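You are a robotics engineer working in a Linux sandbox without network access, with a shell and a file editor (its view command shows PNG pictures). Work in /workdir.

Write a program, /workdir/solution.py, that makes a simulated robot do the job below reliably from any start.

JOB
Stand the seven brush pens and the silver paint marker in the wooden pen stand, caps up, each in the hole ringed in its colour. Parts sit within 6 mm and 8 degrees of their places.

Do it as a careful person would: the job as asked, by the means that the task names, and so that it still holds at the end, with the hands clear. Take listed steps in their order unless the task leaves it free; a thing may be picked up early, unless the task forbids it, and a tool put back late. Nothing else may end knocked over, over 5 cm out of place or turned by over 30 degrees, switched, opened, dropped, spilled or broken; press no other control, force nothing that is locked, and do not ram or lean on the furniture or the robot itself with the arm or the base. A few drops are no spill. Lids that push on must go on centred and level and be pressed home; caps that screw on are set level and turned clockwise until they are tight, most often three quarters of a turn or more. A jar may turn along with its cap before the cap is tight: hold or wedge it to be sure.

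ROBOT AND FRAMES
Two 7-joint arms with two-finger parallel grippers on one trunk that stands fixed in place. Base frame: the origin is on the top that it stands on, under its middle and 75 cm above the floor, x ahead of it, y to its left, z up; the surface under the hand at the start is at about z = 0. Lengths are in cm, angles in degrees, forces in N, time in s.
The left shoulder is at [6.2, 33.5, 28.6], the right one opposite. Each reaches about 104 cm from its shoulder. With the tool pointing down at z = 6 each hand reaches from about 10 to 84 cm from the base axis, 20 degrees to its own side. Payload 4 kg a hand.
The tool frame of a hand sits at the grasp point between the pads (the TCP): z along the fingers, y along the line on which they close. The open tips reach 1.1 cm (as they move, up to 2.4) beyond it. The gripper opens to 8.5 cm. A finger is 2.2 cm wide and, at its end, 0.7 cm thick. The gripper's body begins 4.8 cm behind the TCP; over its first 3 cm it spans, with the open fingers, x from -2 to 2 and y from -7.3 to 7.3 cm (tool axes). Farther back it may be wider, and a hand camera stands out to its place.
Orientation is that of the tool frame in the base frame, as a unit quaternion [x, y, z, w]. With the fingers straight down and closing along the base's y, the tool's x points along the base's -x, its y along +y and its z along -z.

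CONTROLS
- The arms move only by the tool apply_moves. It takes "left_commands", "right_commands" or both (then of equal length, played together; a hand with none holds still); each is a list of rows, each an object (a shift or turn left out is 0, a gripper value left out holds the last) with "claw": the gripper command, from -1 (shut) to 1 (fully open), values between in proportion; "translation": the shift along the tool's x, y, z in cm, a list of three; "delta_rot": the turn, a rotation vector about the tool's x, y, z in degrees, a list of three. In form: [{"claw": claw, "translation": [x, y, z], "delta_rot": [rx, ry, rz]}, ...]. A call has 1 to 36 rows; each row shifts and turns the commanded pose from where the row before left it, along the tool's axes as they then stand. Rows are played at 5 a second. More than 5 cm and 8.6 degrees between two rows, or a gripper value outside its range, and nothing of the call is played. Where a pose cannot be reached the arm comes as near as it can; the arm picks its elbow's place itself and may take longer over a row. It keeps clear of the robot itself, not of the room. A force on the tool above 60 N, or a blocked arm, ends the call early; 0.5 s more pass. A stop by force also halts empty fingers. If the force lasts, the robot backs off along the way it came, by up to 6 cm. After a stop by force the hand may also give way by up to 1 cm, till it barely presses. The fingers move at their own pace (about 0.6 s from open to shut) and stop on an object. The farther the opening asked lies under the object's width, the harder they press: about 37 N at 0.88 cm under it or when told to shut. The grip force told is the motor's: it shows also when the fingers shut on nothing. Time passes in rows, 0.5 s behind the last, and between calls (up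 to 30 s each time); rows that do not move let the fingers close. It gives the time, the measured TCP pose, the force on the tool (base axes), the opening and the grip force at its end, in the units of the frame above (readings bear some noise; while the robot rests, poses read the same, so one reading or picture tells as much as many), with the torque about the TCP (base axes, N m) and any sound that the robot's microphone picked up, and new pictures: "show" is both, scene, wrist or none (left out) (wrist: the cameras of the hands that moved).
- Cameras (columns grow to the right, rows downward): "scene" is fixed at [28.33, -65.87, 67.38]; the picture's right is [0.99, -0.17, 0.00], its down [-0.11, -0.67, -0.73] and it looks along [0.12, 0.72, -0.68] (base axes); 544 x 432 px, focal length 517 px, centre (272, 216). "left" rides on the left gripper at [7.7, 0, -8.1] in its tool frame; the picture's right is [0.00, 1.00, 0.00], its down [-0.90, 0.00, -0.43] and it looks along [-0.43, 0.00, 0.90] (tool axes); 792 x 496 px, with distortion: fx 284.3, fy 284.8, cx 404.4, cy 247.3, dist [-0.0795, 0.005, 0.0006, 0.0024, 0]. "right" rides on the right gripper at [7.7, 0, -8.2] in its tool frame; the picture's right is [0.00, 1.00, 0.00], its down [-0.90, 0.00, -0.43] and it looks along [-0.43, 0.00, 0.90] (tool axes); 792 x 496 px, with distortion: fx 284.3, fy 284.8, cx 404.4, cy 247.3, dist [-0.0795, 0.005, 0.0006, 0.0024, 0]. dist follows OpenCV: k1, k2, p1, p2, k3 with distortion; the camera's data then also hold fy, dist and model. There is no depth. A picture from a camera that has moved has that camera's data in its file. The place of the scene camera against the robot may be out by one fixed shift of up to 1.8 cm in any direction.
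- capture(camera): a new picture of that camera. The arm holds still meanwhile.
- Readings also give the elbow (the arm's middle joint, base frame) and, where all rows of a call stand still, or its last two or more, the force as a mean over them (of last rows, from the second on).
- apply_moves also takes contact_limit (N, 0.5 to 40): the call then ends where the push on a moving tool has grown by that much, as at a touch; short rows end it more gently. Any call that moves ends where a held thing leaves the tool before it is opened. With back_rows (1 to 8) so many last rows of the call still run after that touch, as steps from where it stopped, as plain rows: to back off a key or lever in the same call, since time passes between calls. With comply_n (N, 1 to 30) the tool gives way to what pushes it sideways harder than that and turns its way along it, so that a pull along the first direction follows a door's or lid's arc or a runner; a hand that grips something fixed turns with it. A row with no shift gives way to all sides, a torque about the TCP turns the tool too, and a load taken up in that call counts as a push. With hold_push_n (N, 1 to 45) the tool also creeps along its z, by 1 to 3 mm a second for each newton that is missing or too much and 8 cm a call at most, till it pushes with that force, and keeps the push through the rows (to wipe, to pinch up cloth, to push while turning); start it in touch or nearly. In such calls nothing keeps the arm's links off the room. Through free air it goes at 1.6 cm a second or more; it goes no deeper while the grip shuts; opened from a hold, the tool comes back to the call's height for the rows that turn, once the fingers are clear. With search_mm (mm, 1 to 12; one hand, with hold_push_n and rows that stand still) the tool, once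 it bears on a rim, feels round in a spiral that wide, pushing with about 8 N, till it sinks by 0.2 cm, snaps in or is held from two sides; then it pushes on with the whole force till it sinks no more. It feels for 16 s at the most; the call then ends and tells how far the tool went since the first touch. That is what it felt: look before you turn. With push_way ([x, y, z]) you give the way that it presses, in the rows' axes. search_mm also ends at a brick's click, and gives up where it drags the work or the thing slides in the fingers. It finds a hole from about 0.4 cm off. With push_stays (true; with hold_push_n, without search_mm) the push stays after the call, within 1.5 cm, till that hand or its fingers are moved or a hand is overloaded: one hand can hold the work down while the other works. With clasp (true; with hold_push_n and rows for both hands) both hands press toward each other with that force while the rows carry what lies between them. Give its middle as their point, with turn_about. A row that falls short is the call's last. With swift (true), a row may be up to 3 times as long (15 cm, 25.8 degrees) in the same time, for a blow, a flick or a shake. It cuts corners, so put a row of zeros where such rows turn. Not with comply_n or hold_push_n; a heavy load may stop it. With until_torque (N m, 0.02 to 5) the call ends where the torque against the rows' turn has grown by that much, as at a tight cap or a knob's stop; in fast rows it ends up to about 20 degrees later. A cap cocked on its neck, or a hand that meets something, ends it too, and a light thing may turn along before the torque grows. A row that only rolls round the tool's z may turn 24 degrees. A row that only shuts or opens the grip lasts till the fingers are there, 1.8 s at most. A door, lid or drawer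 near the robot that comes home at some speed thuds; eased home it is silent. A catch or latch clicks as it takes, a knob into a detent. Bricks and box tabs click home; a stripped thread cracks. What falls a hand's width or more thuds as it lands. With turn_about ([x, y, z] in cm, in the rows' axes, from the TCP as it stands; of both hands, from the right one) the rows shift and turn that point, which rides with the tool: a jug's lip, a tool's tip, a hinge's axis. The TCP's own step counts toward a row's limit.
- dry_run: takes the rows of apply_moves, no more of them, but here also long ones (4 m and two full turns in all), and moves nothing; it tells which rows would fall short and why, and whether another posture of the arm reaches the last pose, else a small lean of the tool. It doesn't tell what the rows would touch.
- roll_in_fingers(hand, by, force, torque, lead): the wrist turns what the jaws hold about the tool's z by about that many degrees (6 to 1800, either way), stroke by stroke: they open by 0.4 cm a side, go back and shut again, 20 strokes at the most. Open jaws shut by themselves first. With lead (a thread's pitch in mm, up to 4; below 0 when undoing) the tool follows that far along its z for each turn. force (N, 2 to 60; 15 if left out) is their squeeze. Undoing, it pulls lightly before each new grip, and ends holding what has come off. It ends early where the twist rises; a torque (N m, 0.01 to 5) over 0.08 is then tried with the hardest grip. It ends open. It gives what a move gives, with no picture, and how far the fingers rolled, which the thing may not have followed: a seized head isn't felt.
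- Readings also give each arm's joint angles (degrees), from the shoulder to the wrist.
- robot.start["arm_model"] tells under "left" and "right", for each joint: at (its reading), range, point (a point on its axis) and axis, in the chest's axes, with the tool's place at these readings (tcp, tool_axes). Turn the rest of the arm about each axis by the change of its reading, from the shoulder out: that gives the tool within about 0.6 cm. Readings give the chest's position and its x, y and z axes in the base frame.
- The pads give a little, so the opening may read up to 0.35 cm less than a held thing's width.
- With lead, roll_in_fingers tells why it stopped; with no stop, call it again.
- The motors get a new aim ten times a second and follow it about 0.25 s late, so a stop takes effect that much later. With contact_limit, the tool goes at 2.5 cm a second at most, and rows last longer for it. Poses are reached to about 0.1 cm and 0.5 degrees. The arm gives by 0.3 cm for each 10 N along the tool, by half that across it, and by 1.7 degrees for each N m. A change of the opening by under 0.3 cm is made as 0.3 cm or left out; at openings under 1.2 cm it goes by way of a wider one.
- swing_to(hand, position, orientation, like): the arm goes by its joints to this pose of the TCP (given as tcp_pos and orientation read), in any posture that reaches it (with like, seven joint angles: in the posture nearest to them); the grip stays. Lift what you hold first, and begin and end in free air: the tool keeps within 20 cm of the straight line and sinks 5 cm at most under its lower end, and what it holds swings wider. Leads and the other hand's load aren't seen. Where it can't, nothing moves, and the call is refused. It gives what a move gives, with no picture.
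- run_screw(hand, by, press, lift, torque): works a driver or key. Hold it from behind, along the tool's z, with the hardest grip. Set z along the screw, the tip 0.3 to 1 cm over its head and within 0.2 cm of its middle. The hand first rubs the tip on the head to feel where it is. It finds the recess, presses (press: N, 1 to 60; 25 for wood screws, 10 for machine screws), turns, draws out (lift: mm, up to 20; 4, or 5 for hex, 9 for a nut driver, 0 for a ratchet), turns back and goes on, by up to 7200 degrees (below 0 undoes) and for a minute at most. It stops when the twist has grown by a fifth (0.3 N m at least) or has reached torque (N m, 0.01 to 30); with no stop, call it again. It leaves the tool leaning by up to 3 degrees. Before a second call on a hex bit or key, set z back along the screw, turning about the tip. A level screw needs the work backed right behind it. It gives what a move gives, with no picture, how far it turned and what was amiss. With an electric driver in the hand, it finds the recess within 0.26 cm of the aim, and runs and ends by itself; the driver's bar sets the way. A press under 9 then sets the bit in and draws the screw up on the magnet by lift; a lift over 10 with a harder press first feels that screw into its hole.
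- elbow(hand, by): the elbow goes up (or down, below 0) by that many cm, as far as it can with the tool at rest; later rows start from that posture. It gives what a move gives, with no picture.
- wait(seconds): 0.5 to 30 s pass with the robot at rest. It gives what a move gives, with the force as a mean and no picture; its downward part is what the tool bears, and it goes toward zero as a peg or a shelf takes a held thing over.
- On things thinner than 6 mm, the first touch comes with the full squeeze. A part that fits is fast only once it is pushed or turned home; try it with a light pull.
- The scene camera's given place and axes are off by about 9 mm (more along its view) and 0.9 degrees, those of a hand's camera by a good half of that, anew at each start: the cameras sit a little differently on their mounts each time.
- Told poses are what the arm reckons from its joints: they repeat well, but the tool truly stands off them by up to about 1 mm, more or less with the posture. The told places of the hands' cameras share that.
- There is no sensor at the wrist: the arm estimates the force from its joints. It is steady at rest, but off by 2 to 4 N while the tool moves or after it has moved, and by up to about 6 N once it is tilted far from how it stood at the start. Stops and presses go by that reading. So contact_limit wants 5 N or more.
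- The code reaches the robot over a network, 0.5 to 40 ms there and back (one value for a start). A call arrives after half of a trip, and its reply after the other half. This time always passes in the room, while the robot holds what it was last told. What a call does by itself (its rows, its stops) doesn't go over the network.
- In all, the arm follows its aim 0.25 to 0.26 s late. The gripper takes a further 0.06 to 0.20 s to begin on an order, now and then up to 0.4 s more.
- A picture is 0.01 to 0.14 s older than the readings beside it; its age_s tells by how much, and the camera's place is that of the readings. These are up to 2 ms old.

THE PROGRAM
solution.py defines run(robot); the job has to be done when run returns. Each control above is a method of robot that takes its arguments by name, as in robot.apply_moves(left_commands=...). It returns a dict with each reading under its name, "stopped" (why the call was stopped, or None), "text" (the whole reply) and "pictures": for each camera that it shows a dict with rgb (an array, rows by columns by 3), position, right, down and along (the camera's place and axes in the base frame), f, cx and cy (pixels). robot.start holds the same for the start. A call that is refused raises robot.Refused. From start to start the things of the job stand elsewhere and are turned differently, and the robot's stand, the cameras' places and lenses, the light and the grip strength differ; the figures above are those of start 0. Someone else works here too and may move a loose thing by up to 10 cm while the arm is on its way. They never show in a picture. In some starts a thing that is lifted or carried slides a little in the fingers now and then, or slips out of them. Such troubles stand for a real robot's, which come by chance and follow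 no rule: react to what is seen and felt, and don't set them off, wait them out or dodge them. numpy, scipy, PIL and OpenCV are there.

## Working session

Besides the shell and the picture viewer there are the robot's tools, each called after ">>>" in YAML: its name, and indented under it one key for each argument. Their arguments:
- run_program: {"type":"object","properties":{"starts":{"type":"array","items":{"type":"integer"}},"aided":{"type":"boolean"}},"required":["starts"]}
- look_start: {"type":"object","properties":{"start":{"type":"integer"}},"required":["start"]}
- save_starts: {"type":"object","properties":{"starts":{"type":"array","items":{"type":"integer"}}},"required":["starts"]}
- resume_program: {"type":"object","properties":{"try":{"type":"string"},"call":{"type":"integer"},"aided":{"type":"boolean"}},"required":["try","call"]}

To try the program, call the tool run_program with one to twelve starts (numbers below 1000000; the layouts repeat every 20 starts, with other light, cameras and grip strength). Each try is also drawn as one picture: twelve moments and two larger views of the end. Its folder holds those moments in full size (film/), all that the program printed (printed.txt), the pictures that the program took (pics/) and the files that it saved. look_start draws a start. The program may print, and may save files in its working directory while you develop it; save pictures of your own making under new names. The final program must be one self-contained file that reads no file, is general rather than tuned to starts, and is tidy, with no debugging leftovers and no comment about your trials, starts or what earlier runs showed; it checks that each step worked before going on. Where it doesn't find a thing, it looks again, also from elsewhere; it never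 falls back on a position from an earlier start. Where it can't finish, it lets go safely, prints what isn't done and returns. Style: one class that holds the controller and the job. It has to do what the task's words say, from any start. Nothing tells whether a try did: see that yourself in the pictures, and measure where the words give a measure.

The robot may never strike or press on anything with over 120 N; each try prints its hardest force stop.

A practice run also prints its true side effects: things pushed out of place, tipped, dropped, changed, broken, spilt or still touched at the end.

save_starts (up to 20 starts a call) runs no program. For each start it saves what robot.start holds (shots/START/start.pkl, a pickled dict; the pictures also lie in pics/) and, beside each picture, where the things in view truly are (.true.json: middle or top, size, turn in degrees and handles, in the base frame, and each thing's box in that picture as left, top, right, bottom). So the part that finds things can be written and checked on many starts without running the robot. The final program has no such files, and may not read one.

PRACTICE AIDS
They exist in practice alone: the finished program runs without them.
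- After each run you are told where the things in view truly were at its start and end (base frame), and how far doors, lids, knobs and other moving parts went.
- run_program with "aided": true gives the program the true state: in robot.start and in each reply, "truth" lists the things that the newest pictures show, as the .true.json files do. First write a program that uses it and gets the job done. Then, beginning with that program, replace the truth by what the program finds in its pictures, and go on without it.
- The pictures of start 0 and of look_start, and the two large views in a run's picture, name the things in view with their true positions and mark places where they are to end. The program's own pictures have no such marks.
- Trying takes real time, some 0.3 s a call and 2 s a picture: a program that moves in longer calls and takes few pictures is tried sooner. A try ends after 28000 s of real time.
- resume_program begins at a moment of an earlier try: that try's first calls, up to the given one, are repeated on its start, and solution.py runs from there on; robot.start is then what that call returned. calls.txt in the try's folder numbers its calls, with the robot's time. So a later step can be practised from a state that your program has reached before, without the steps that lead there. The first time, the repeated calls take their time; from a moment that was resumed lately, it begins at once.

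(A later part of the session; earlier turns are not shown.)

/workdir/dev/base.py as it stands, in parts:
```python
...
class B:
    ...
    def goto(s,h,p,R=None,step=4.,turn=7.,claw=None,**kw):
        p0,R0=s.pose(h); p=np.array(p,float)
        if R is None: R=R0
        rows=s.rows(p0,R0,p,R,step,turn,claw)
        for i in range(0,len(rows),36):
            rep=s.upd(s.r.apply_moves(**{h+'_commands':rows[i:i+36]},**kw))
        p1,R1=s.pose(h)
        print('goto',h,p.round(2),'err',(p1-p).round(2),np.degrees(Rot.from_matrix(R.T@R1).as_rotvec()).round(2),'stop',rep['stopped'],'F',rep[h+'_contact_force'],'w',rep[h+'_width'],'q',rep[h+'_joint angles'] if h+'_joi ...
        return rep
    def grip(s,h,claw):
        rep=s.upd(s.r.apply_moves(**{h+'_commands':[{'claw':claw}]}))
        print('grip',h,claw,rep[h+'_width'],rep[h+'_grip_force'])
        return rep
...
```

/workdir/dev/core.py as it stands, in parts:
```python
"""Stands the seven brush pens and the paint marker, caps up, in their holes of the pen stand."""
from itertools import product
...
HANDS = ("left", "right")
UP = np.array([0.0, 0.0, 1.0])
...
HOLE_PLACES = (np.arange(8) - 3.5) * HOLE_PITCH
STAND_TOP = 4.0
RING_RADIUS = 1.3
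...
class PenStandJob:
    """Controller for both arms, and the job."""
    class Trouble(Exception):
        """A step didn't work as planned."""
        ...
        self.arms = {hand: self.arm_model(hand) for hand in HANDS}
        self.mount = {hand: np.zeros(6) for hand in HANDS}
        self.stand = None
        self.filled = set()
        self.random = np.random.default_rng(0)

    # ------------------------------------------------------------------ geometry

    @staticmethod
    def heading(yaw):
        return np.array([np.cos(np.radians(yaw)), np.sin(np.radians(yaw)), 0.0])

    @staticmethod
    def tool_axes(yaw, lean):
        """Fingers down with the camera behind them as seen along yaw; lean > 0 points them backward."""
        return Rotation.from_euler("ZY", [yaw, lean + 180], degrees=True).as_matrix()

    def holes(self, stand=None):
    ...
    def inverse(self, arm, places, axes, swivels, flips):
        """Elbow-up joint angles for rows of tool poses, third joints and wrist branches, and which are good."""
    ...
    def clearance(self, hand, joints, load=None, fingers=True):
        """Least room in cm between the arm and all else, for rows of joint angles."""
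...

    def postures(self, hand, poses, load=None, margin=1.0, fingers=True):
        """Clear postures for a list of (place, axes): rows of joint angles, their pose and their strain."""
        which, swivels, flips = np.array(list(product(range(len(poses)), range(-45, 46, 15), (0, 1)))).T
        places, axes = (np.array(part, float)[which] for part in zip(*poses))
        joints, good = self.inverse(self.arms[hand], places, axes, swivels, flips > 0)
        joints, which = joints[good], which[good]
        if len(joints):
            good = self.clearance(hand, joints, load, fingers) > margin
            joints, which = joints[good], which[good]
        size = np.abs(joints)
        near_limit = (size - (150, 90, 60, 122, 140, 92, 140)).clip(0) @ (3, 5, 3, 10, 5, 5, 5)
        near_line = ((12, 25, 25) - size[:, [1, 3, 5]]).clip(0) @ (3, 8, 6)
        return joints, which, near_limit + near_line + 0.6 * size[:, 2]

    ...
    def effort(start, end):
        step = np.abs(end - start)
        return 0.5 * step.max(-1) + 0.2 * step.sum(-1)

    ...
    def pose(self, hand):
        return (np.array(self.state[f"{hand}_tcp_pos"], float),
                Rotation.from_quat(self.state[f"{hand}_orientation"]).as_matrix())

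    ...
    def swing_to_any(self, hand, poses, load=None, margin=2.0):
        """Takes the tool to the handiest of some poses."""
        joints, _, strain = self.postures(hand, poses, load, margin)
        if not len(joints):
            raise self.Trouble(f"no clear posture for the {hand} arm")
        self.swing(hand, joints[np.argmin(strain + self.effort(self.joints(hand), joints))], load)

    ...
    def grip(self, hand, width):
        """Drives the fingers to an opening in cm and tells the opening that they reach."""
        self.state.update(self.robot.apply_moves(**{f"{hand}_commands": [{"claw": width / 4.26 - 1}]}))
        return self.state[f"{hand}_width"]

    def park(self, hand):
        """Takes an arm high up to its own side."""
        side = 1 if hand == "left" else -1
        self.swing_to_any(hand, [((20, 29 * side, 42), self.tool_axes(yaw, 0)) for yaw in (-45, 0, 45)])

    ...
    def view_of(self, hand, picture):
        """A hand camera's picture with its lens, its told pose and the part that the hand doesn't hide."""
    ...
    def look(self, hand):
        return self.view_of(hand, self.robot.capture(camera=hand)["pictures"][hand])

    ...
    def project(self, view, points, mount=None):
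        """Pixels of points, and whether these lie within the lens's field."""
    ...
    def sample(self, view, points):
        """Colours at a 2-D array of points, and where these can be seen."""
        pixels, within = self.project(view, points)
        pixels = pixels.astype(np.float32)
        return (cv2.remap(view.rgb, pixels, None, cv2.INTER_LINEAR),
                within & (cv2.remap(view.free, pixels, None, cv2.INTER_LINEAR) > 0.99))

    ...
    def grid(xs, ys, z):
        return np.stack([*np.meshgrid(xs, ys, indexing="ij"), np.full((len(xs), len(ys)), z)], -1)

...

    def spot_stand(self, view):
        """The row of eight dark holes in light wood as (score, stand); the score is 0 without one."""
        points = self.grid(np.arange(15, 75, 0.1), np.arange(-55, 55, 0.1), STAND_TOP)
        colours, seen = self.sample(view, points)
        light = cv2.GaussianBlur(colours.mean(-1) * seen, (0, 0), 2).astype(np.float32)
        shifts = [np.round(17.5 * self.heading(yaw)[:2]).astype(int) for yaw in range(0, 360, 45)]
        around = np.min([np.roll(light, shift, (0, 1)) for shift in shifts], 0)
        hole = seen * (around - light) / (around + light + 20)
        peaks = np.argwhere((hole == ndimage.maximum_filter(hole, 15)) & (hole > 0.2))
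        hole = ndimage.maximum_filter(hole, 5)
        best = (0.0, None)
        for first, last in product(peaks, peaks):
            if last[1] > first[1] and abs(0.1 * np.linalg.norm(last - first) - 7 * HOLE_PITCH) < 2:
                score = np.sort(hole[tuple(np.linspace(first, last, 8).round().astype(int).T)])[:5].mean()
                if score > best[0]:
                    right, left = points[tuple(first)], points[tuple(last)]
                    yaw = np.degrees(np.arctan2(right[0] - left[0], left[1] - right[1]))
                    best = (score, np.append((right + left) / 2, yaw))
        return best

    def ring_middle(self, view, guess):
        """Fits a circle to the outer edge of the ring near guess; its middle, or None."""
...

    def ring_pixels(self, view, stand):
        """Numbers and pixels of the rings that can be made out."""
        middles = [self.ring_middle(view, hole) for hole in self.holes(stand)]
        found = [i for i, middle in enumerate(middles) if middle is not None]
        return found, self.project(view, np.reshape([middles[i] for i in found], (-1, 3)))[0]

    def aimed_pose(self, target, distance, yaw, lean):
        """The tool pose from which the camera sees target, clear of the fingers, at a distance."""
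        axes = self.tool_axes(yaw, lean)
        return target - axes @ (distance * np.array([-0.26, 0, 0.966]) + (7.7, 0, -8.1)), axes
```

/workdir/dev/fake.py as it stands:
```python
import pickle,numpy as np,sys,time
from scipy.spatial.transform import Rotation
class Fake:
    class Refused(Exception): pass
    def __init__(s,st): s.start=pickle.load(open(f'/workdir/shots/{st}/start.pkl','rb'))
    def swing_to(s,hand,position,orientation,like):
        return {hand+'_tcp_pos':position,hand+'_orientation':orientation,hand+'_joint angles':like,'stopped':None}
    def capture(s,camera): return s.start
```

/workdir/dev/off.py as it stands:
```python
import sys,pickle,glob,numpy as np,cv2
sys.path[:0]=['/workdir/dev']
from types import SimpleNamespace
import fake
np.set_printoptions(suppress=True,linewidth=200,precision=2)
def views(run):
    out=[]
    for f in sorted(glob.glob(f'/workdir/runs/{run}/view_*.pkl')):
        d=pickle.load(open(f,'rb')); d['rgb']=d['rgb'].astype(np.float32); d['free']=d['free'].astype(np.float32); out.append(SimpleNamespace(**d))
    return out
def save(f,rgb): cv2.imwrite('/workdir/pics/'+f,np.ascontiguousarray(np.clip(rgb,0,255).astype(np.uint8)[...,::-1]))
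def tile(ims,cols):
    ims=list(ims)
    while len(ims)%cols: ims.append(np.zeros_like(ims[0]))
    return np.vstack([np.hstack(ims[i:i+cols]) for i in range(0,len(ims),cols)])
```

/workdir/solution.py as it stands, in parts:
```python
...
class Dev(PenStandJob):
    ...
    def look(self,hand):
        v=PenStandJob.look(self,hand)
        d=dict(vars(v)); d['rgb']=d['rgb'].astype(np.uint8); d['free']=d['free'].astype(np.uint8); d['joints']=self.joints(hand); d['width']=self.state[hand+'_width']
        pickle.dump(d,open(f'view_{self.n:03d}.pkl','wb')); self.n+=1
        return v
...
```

View /workdir/pics/a.png

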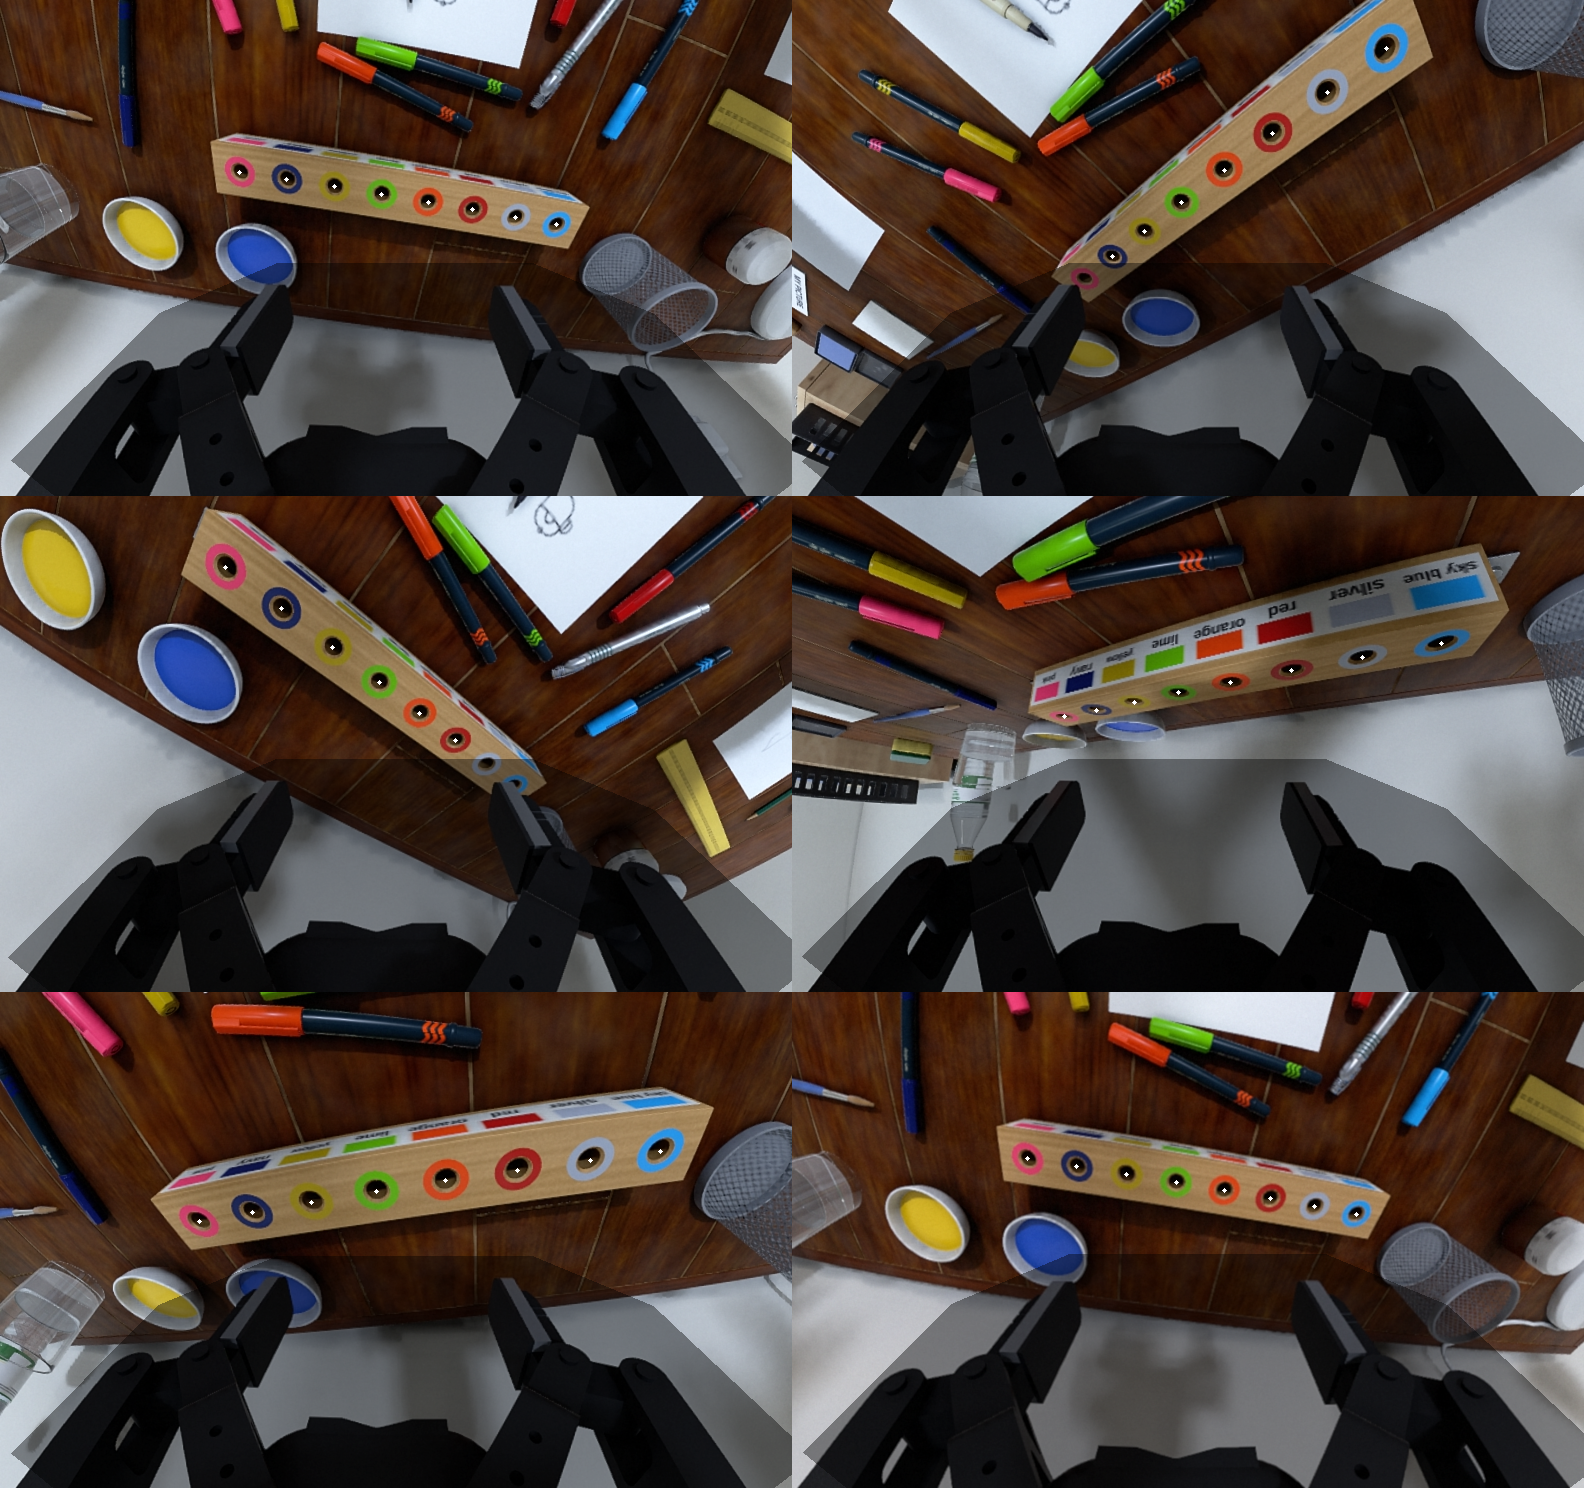

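```bash
cd /workdir/dev; python3 - <<'E'
s=open('core.py').read()
s=s.replace("STAND_TOP = 4.0","STAND_TOP = 4.2")
# postures over pose sequences
a=s.index("    def postures("); b=s.index("    @staticmethod\n    def effort")
s=s[:a]+'''    def postures(self, hand, strokes, load=None, margin=1.0, fingers=True):
        """Clear postures for strokes (equally long lists of poses): joint angles, which stroke, strain."""
        which, swivels, flips = np.array(list(product(range(len(strokes)), range(-45, 46, 15), (0, 1)))).T
        stages, good = [], True
        for poses in zip(*strokes):
            places, axes = (np.array(part, float)[which] for part in zip(*poses))
            joints, reached = self.inverse(self.arms[hand], places, axes, swivels, flips > 0)
            good = good & reached & (self.clearance(hand, joints, load, fingers) > margin)
            stages.append(joints)
        joints = np.stack(stages, 1)
        good &= np.ptp(joints, axis=1).max(1) < 45
        size = np.abs(joints[good])
        near_limit = (size - (150, 90, 60, 122, 140, 92, 140)).clip(0) @ (3, 5, 3, 10, 5, 5, 5)
        near_line = ((12, 25, 25) - size[..., [1, 3, 5]]).clip(0) @ (3, 8, 6)
        return joints[good], which[good], (near_limit + near_line + 0.6 * size[..., 2]).max(1)

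'''+s[b:]
s=s.replace('''        joints, _, strain = self.postures(hand, poses, load, margin)
        if not len(joints):
            raise self.Trouble(f"no clear posture for the {hand} arm")
''','''        joints, _, strain = self.postures(hand, [[pose] for pose in poses], load, margin)
        if not len(joints):
            raise self.Trouble(f"no clear posture for the {hand} arm")
        joints = joints[:, 0]
''')
a=s.index("    def spot_stand("); b=s.index("        peaks = np.argwhere")
s=s[:a]+'''    def hole_map(self, view, points):
        """How much each point of a 1 mm grid is a dark spot with light wood all round."""
        colours, seen = self.sample(view, points)
        light = cv2.GaussianBlur(colours.mean(-1) * seen, (0, 0), 2).astype(np.float32)
        shifts = [np.round(17.5 * self.heading(yaw)[:2]).astype(int) for yaw in range(0, 360, 45)]
        around = np.min([np.roll(light, shift, (0, 1)) for shift in shifts], 0)
        return seen * (around - light) / (around + light + 20)

    def spot_stand(self, view):
        """The row of eight holes as (score, stand); the score is 0 without one."""
        points = self.grid(np.arange(15, 75, 0.1), np.arange(-55, 55, 0.1), STAND_TOP)
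        hole = self.hole_map(view, points)
'''+s[b:]
a=s.index("    def ring_pixels("); b=s.index("    def aimed_pose")
s=s[:a]+'''    def ring_pixels(self, view, search=False):
        """Numbers and pixels of the rings that can be made out; with search they may be 1.7 cm off."""
        middles = {}
        for number, guess in enumerate(self.holes()):
            if search:
                steps = np.arange(-35, 36) / 10
                points = self.grid(guess[0] + steps, guess[1] + steps, guess[2])
                hole = self.hole_map(view, points)[18:-18, 18:-18]
                guess = points[18:-18, 18:-18][np.unravel_index(hole.argmax(), hole.shape)]
            middle = self.ring_middle(view, guess)
            if middle is not None:
                middles[number] = middle
        return list(middles), self.project(view, np.reshape(list(middles.values()), (-1, 3)))[0]

    def fit_mount(self, hand, views, sights):
        """Fits the camera's mount and the stand to the rings' pixels; tells the miss in pixels."""
        def misses(guess):
            holes = self.holes(guess[6:])
            pixels = [self.project(view, holes[numbers], guess[:6])[0] - seen
                      for view, (numbers, seen) in zip(views, sights)]
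            return np.concatenate([0.3 * guess[:6], [guess[8] - STAND_TOP], np.concatenate(pixels).ravel()])

        fit = least_squares(misses, np.append(self.mount[hand], self.stand), loss="soft_l1", f_scale=0.5)
        self.mount[hand], self.stand = fit.x[:6], fit.x[6:]
        return np.median(np.abs(fit.fun[7:]))

'''+s[b:]
s+='''
    def calibrate(self, hand):
        """Looks at the stand from several sides to learn its place and how the camera sits."""
        side = 1 if hand == "left" else -1
        views, sights = [], []
        for distance, yaw, lean in ((24, 0, -5), (22, 35 * side, -10), (22, -35 * side, -10),
                                    (17, 0, -15), (20, 25 * side, -45)):
            self.swing_to_any(hand, [self.aimed_pose(self.stand[:3], distance, self.stand[3] + yaw + more, lean)
                                     for more in (-10, 0, 10)])
            views.append(self.look(hand))
            sights.append(self.ring_pixels(views[-1], search=True))
            self.fit_mount(hand, views, sights)
        return self.fit_mount(hand, views, [self.ring_pixels(view) for view in views])
'''
open('core.py','w').write(s)
E
python3 - <<'E'
from off import *
import core
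for st in (0,3,4,11):
    j=core.PenStandJob(fake.Fake(st)); V=views(f'005_start{st}'); ims=[]
    j.stand=max((j.spot_stand(j.view_of(h,j.state['pictures'][h])) for h in core.HANDS),key=lambda a:a[0])[1]
    for hand in ('right','left'):
        vs=[v for v in V if v.hand==hand]; S=[]
        for i,v in enumerate(vs):
            S.append(j.ring_pixels(v,True)); j.fit_mount(hand,vs[:i+1],S)
        S2=[j.ring_pixels(v) for v in vs]
        m=j.fit_mount(hand,vs,S2)
        print(st,hand,[len(s[0]) for s in S],[len(s[0]) for s in S2],j.mount[hand],j.stand,round(m,2))
E
```

```text
0 right [8, 6, 6, 6, 7] [8, 6, 6, 7, 8] [ 0.37 -0.5   0.45 -0.34 -0.06 -0.13] [44.97 -4.05  4.25 -0.02] 0.12
0 left [8, 6, 6, 8, 7] [8, 6, 6, 8, 8] [-0.07 -0.09 -1.32  0.16 -0.01 -0.32] [44.98 -4.1   4.2  -0.1 ] 0.1
3 right [8, 6, 6, 8, 4] [8, 7, 6, 8, 8] [ 0.51  0.69 -0.26  0.29  0.52 -0.67] [45.07  5.98  4.3   0.63] 0.15
3 left [8, 6, 6, 8, 8] [8, 7, 6, 8, 8] [ 0.38  0.59  0.63 -0.08  0.32  0.27] [44.98  5.93  4.19 -0.17] 0.17
4 right [8, 6, 4, 7, 5] [8, 6, 5, 8, 8] [ 0.46 -0.27  0.25  0.19 -0.14 -0.28] [45.05 -8.98  4.16  0.31] 0.09
4 left [7, 6, 6, 8, 8] [8, 6, 6, 8, 8] [-0.18  0.21 -0.73 -0.17  0.24  0.18] [44.98 -8.98  4.31 -0.04] 0.08
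11 right [8, 6, 6, 7, 8] [8, 6, 6, 8, 8] [ 0.19 -0.22 -0.54  0.29  0.12  0.22] [50.04 11.05  4.27  0.24] 0.09
11 left [8, 4, 4, 8, 3] [8, 5, 4, 8, 8] [-0.19 -0.48  0.08 -0.2   0.19  0.15] [50.01 11.07  4.26 -0.2 ] 0.12
```

```bash
cd /workdir/dev; cat > t2.py <<'E'

import pickle
ORDER=['pink','navy','yellow','lime','orange','red','silver','sky blue']
def tname(c): return 'paint marker' if c=='silver' else c+' brush pen'
class Dev(PenStandJob):
    n=0; truth={}
    def look(self,hand,tag=''):
        rep=self.robot.capture(camera=hand)
        v=self.view_of(hand,rep['pictures'][hand])
        tr={t['name']:t for t in rep.get('truth',[])}; self.truth.update(tr); self.now=tr
        d=dict(vars(v)); d['rgb']=d['rgb'].astype(np.uint8); d['free']=d['free'].astype(np.uint8); d['joints']=self.joints(hand); d['width']=self.state[hand+'_width']
        d.update(truth=tr,tag=tag,mount=self.mount[hand],stand=self.stand,info=dict(getattr(self,'info',{})))
        pickle.dump(d,open(f'view_{self.n:03d}.pkl','wb')); self.n+=1
        return v
    def swing(self,hand,goal,load=None):
        t=self.state['time']; PenStandJob.swing(self,hand,goal,load)
        print('  swing',hand,goal.round(0),'dq',np.abs(self.joints(hand)-goal).max().round(1),self.pose(hand)[0],'dt',round(self.state['time']-t,1))
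    def move(self,hand,place,axes=None,**kw):
        r=PenStandJob.move(self,hand,place,axes,**kw)
        print('  move',np.round(place,2),'err',self.pose(hand)[0]-place,'F',self.state[hand+'_contact_force'],'w',self.state[hand+'_width'],'q',self.joints(hand).round(0),self.state['stopped'],'t',self.state['time'])
        return r
    def tell(self,c,hand):
        t=self.now.get(tname(c))
        if t:
            p,R=self.pose(hand); print('  TRUTH',c,t['centre'],t['yaw'],t['tilt'],t['foot_top_z'],'in tool',R.T@(np.array(t['centre'])-p))
        else: print('  TRUTH none')
    def one(self,c,hand,lean=25):
        i=ORDER.index(c); t=self.truth[tname(c)]; yaw=t['yaw']+90; half=6.3 if c=='silver' else 6.5
        tail=np.array(t['centre'])-half*self.heading(yaw); tail[2]=0
        a=np.radians(lean); zt=2.38*np.cos(a)+1.1*np.sin(a)+0.1; h=zt-0.58; s=8.3
        R=self.tool_axes(yaw,lean); G=tail+s*self.heading(yaw)+zt*UP
        J,_,S=self.postures(hand,[[(G+6*UP,R),(G,R)]],margin=0.3,fingers=False)
        hole=self.holes()[i]; heads=list(range(-45,46,15))
        def ins(hd,z): return (hole*(1,1,0)+(z+s)*UP-h*self.heading(hd),self.tool_axes(hd,lean-90))
        K,W,T=self.postures(hand,[[ins(hd,5.7),ins(hd,0.5)] for hd in heads],margin=0.3,fingers=False)
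        print(c,hand,len(J),len(K))
        cost=(S+0.5*self.effort(self.joints(hand),J[:,0]))[:,None]+(T+0.3*np.abs(np.array(heads)[W]))[None]+self.effort(J[:,None,0],K[None,:,0])
        u,v=np.unravel_index(cost.argmin(),cost.shape); hd=heads[W[v]]
        print('  cost',cost.min().round(),S[u].round(),T[v].round(),'heading',hd)
        self.info=dict(c=c,lean=lean,s=s,h=h)
        self.swing(hand,J[u,0]); self.look(hand,'pre'); self.tell(c,hand)
        t=self.truth[tname(c)]; yaw=t['yaw']+90
        tail=np.array(t['centre'])-half*self.heading(yaw); tail[2]=0
        R=self.tool_axes(yaw,lean); G=tail+s*self.heading(yaw)+zt*UP
        self.grip(hand,1.8)
        self.move(hand,G+1.6*UP,R)
        self.move(hand,G+0.3*UP,R,step=0.3,contact_limit=8)
        self.move(hand,G-0.4*UP,R,step=0.08,contact_limit=6)
        self.move(hand,self.pose(hand)[0]+0.15*UP,R); self.look(hand,'down')
        print('  grip',self.grip(hand,0.0),self.state[hand+'_grip_force']); self.look(hand,'shut'); self.tell(c,hand)
        self.move(hand,G+6*UP,R); self.look(hand,'lift'); self.tell(c,hand)
        load=np.array([(*(R.T@(self.heading(yaw)*(x-s)-h*UP)),0.9) for x in np.arange(0.6,14,1.6)])
        self.swing(hand,K[v,0],load); self.look(hand,'hover'); self.tell(c,hand)
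        if self.state[hand+'_width']<0.5:
            print('LOST'); self.grip(hand,2.2); return
        self.move(hand,*ins(hd,4.7)); self.look(hand,'near')
        self.move(hand,*ins(hd,3.0),step=0.15,contact_limit=6); self.look(hand,'in'); self.tell(c,hand)
        self.move(hand,*ins(hd,-0.3),step=0.2,contact_limit=7); self.look(hand,'bottom'); self.tell(c,hand)
        self.grip(hand,2.2); self.look(hand,'open'); self.tell(c,hand)
        self.move(hand,self.pose(hand)[0]-3.5*self.heading(hd)+4*UP); self.look(hand,'back'); self.tell(c,hand)
        self.filled.add(i)
def run(robot):
    np.set_printoptions(suppress=True,linewidth=200,precision=2)
    j=Dev(robot); j.truth={t['name']:t for t in robot.start['truth']}
    j.stand=max((j.spot_stand(j.view_of(h,robot.start['pictures'][h])) for h in HANDS),key=lambda a:a[0])[1]
    for h in HANDS: j.grip(h,2.2)
    j.park('right'); print(j.calibrate('left'),j.stand); j.park('left'); print(j.calibrate('right'),j.stand)
    for c in ('orange','lime','pink','navy','yellow'): j.one(c,'right')
    j.park('right')
    for c in ('sky blue','silver','red'): j.one(c,'left')
    j.park('left')
E
cat core.py t2.py > ../solution.py
```

```text
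(no output)
```

>>> run_program:
  starts: [0]
  aided: true

```text
start 0: the program crashed; ended at 58 s after 41 calls; force stops 0; side effects: orange pen is still touched; picture: runs/006_start0/film.png
truly, at the start (base frame, cm): sky blue brush pen middle [30.8, 17.5, 0.6], turned -127.0 degrees; paint marker middle [29.6, 8.2, 0.6], turned -112.0 degrees; red brush pen middle [25.8, 5.6, 0.6], turned -99.0 degrees; orange brush pen middle [37.6, -4.6, 0.6], turned 161.0 degrees; lime brush pen middle [34.9, -2.3, 0.6], turned 175.0 degrees; yellow brush pen middle [26.9, -17.2, 0.6], turned -73.0 degrees; navy brush pen middle [28.8, -20.1, 0.6], turned -66.0 degrees; pink brush pen middle [33.4, -28.7, 0.6], turned -62.0 degrees; dish of yellow paint middle [54.0, -30.5, 1.5], turned -90.0 degrees; pink pen cap middle [37.9, -26.3, 0.7], turned -62.0 degrees; dish of blue paint middle [55.0, -18.0, 1.5], turned -90.0 degrees; lid middle [57.0, -57.0, 21.0], turned -90.0 degrees; rinsing glass middle [52.0, -44.0, 4.6], turned -90.0 degrees; sky blue pen cap middle [35.0, 14.5, 0.6], turned -127.0 degrees; paint marker cap middle [34.9, 6.1, 0.6], turned -112.0 degrees; navy pen cap middle [33.5, -17.9, 0.7], turned -66.0 degrees
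truly, at the end (base frame, cm): sky blue brush pen middle [30.8, 17.5, 0.6], turned -127.0 degrees; paint marker middle [29.6, 8.2, 0.6], turned -112.0 degrees; red brush pen middle [25.8, 5.6, 0.6], turned -99.0 degrees; orange brush pen middle [37.6, -4.6, 6.3], turned 161.0 degrees; lime brush pen middle [34.7, -2.2, 0.6], turned 172.0 degrees; yellow brush pen middle [26.9, -17.2, 0.6], turned -73.0 degrees; navy brush pen middle [28.8, -20.1, 0.6], turned -66.0 degrees; pink brush pen middle [33.4, -28.7, 0.6], turned -62.0 degrees; orange pen cap middle [36.0, -9.5, 6.5], turned 161.0 degrees; lime pen cap middle [34.1, -7.3, 0.6], turned 172.0 degrees; yellow pen cap middle [31.8, -15.7, 0.7], turned -73.0 degrees; cartoon sheet middle [27.0, -5.0, 0.0], its own corners [[20.3, 3.1, 0.0], [20.4, -13.6, 0.0], [33.8, -13.1, 0.0], [33.5, 3.6, 0.0]], 100% lying open; navy pen cap middle [33.5, -17.9, 0.7], turned -66.0 degrees; red pen cap middle [30.9, 4.7, 0.6], turned -99.0 degrees; drawing marker middle [25.4, -7.2, 0.6], turned -79.0 degrees; paint marker cap middle [34.9, 6.1, 0.6], turned -112.0 degrees
truly, parts that move: dial turns from 0 (shut) to 355 (open) degrees: 0 at the start, 0 to 0 on the way, 0 at the end
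wing right [ 42.  28.   0.  96.  12.  53. 106.] dq 1.9 [44.7  -4.35 17.58] dt 2.5
  swing right [  8.  32. -45. 100.  34.  51. 137.] dq 0.6 [44.67 -4.16 17.48] dt 2.9
  swing right [ 30.  30. -15. 106.  28.  35. 126.] dq 0.5 [45.91 -3.89 13.  ] dt 2.1
  swing right [ 72.  34.   0. 118.  68.  50.  38.] dq 0.3 [38.96 -2.49 13.87] dt 5.3
0.08787901128796705 [44.94 -4.03  4.25 -0.09]
orange right 8 21
  cost 300.0 132.0 9.0 heading -15
  swing right [ 39.  27.  15. 132.  95. -24. -55.] dq 3.0 [37.01 -6.38  8.71] dt 6.5
  TRUTH orange [37.6, -4.6, 0.6] 161.0 90 [0.0, 1.2] in tool [-1.71 -0.01  8.15]
  move [37.01 -6.3   4.32] err [ 0.03  0.06 -0.06] F [0.7, -0.2, 0.5] w 1.76 q [ 39.  35.  15. 134.  75. -26. -35.] None t 49.6
  move [37.01 -6.3   3.02] err [ 0.01 -0.02 -0.01] F [-0.2, 1.0, 0.8] w 1.76 q [ 40.  38.  17. 135.  68. -29. -28.] None t 51.1
  move [37.01 -6.3   2.32] err [-0.02 -0.01  0.34] F [-2.0, -0.5, 0.6] w 1.76 q [ 40.  38.  16. 134.  69. -28. -29.] stopped in row 9 (right hand): the force on the tool changed by as much as was asked; the commanded pose now lies on the row's line, as far along as the tool got t 53.9
  move [36.99 -6.31  2.81] err [ 0.02 -0.02 -0.05] F [-0.6, -0.1, -0.7] w 1.76 q [ 40.  38.  16. 134.  69. -28. -29.] None t 54.6
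  grip 1.04 36.8
  TRUTH orange [37.6, -4.6, 0.6] 161.0 90 [0.0, 1.2] in tool [ 0.65 -0.01  2.82]
  move [37.01 -6.3   8.72] err [ 0.04 -0.04 -0.05] F [-0.5, 0.8, -1.4] w 1.04 q [ 38.  27.  14. 132.  96. -23. -56.] None t 56.8
  TRUTH orange [37.6, -4.6, 6.4] 161.0 89 [5.7, 7.0] in tool [ 0.7  -0.04  2.83]
Traceback (most recent call last):
  File "solution.py", line 481, in run
    for c in ('orange','lime','pink','navy','yellow'): j.one(c,'right')
                                                       ~~~~~^^^^^^^^^^^
  File "solution.py", line 466, in one
    self.swing(hand,K[v,0],load); self.look(hand,'hover'); self.tell(c,hand)
    ~~~~~~~~~~^^^^^^^^^^^^^^^^^^
  File "solution.py", line 429, in swing
    t=self.state['time']; PenStandJob.swing(self,hand,goal,load)
                          ~~~~~~~~~~~~~~~~~^^^^^^^^^^^^^^^^^^^^^
  File "solution.py", line 235, in swing
    raise self.Trouble(f"no clear way for the {hand} arm")
<run_path>.PenStandJob.Trouble: no clear way for the right arm
```

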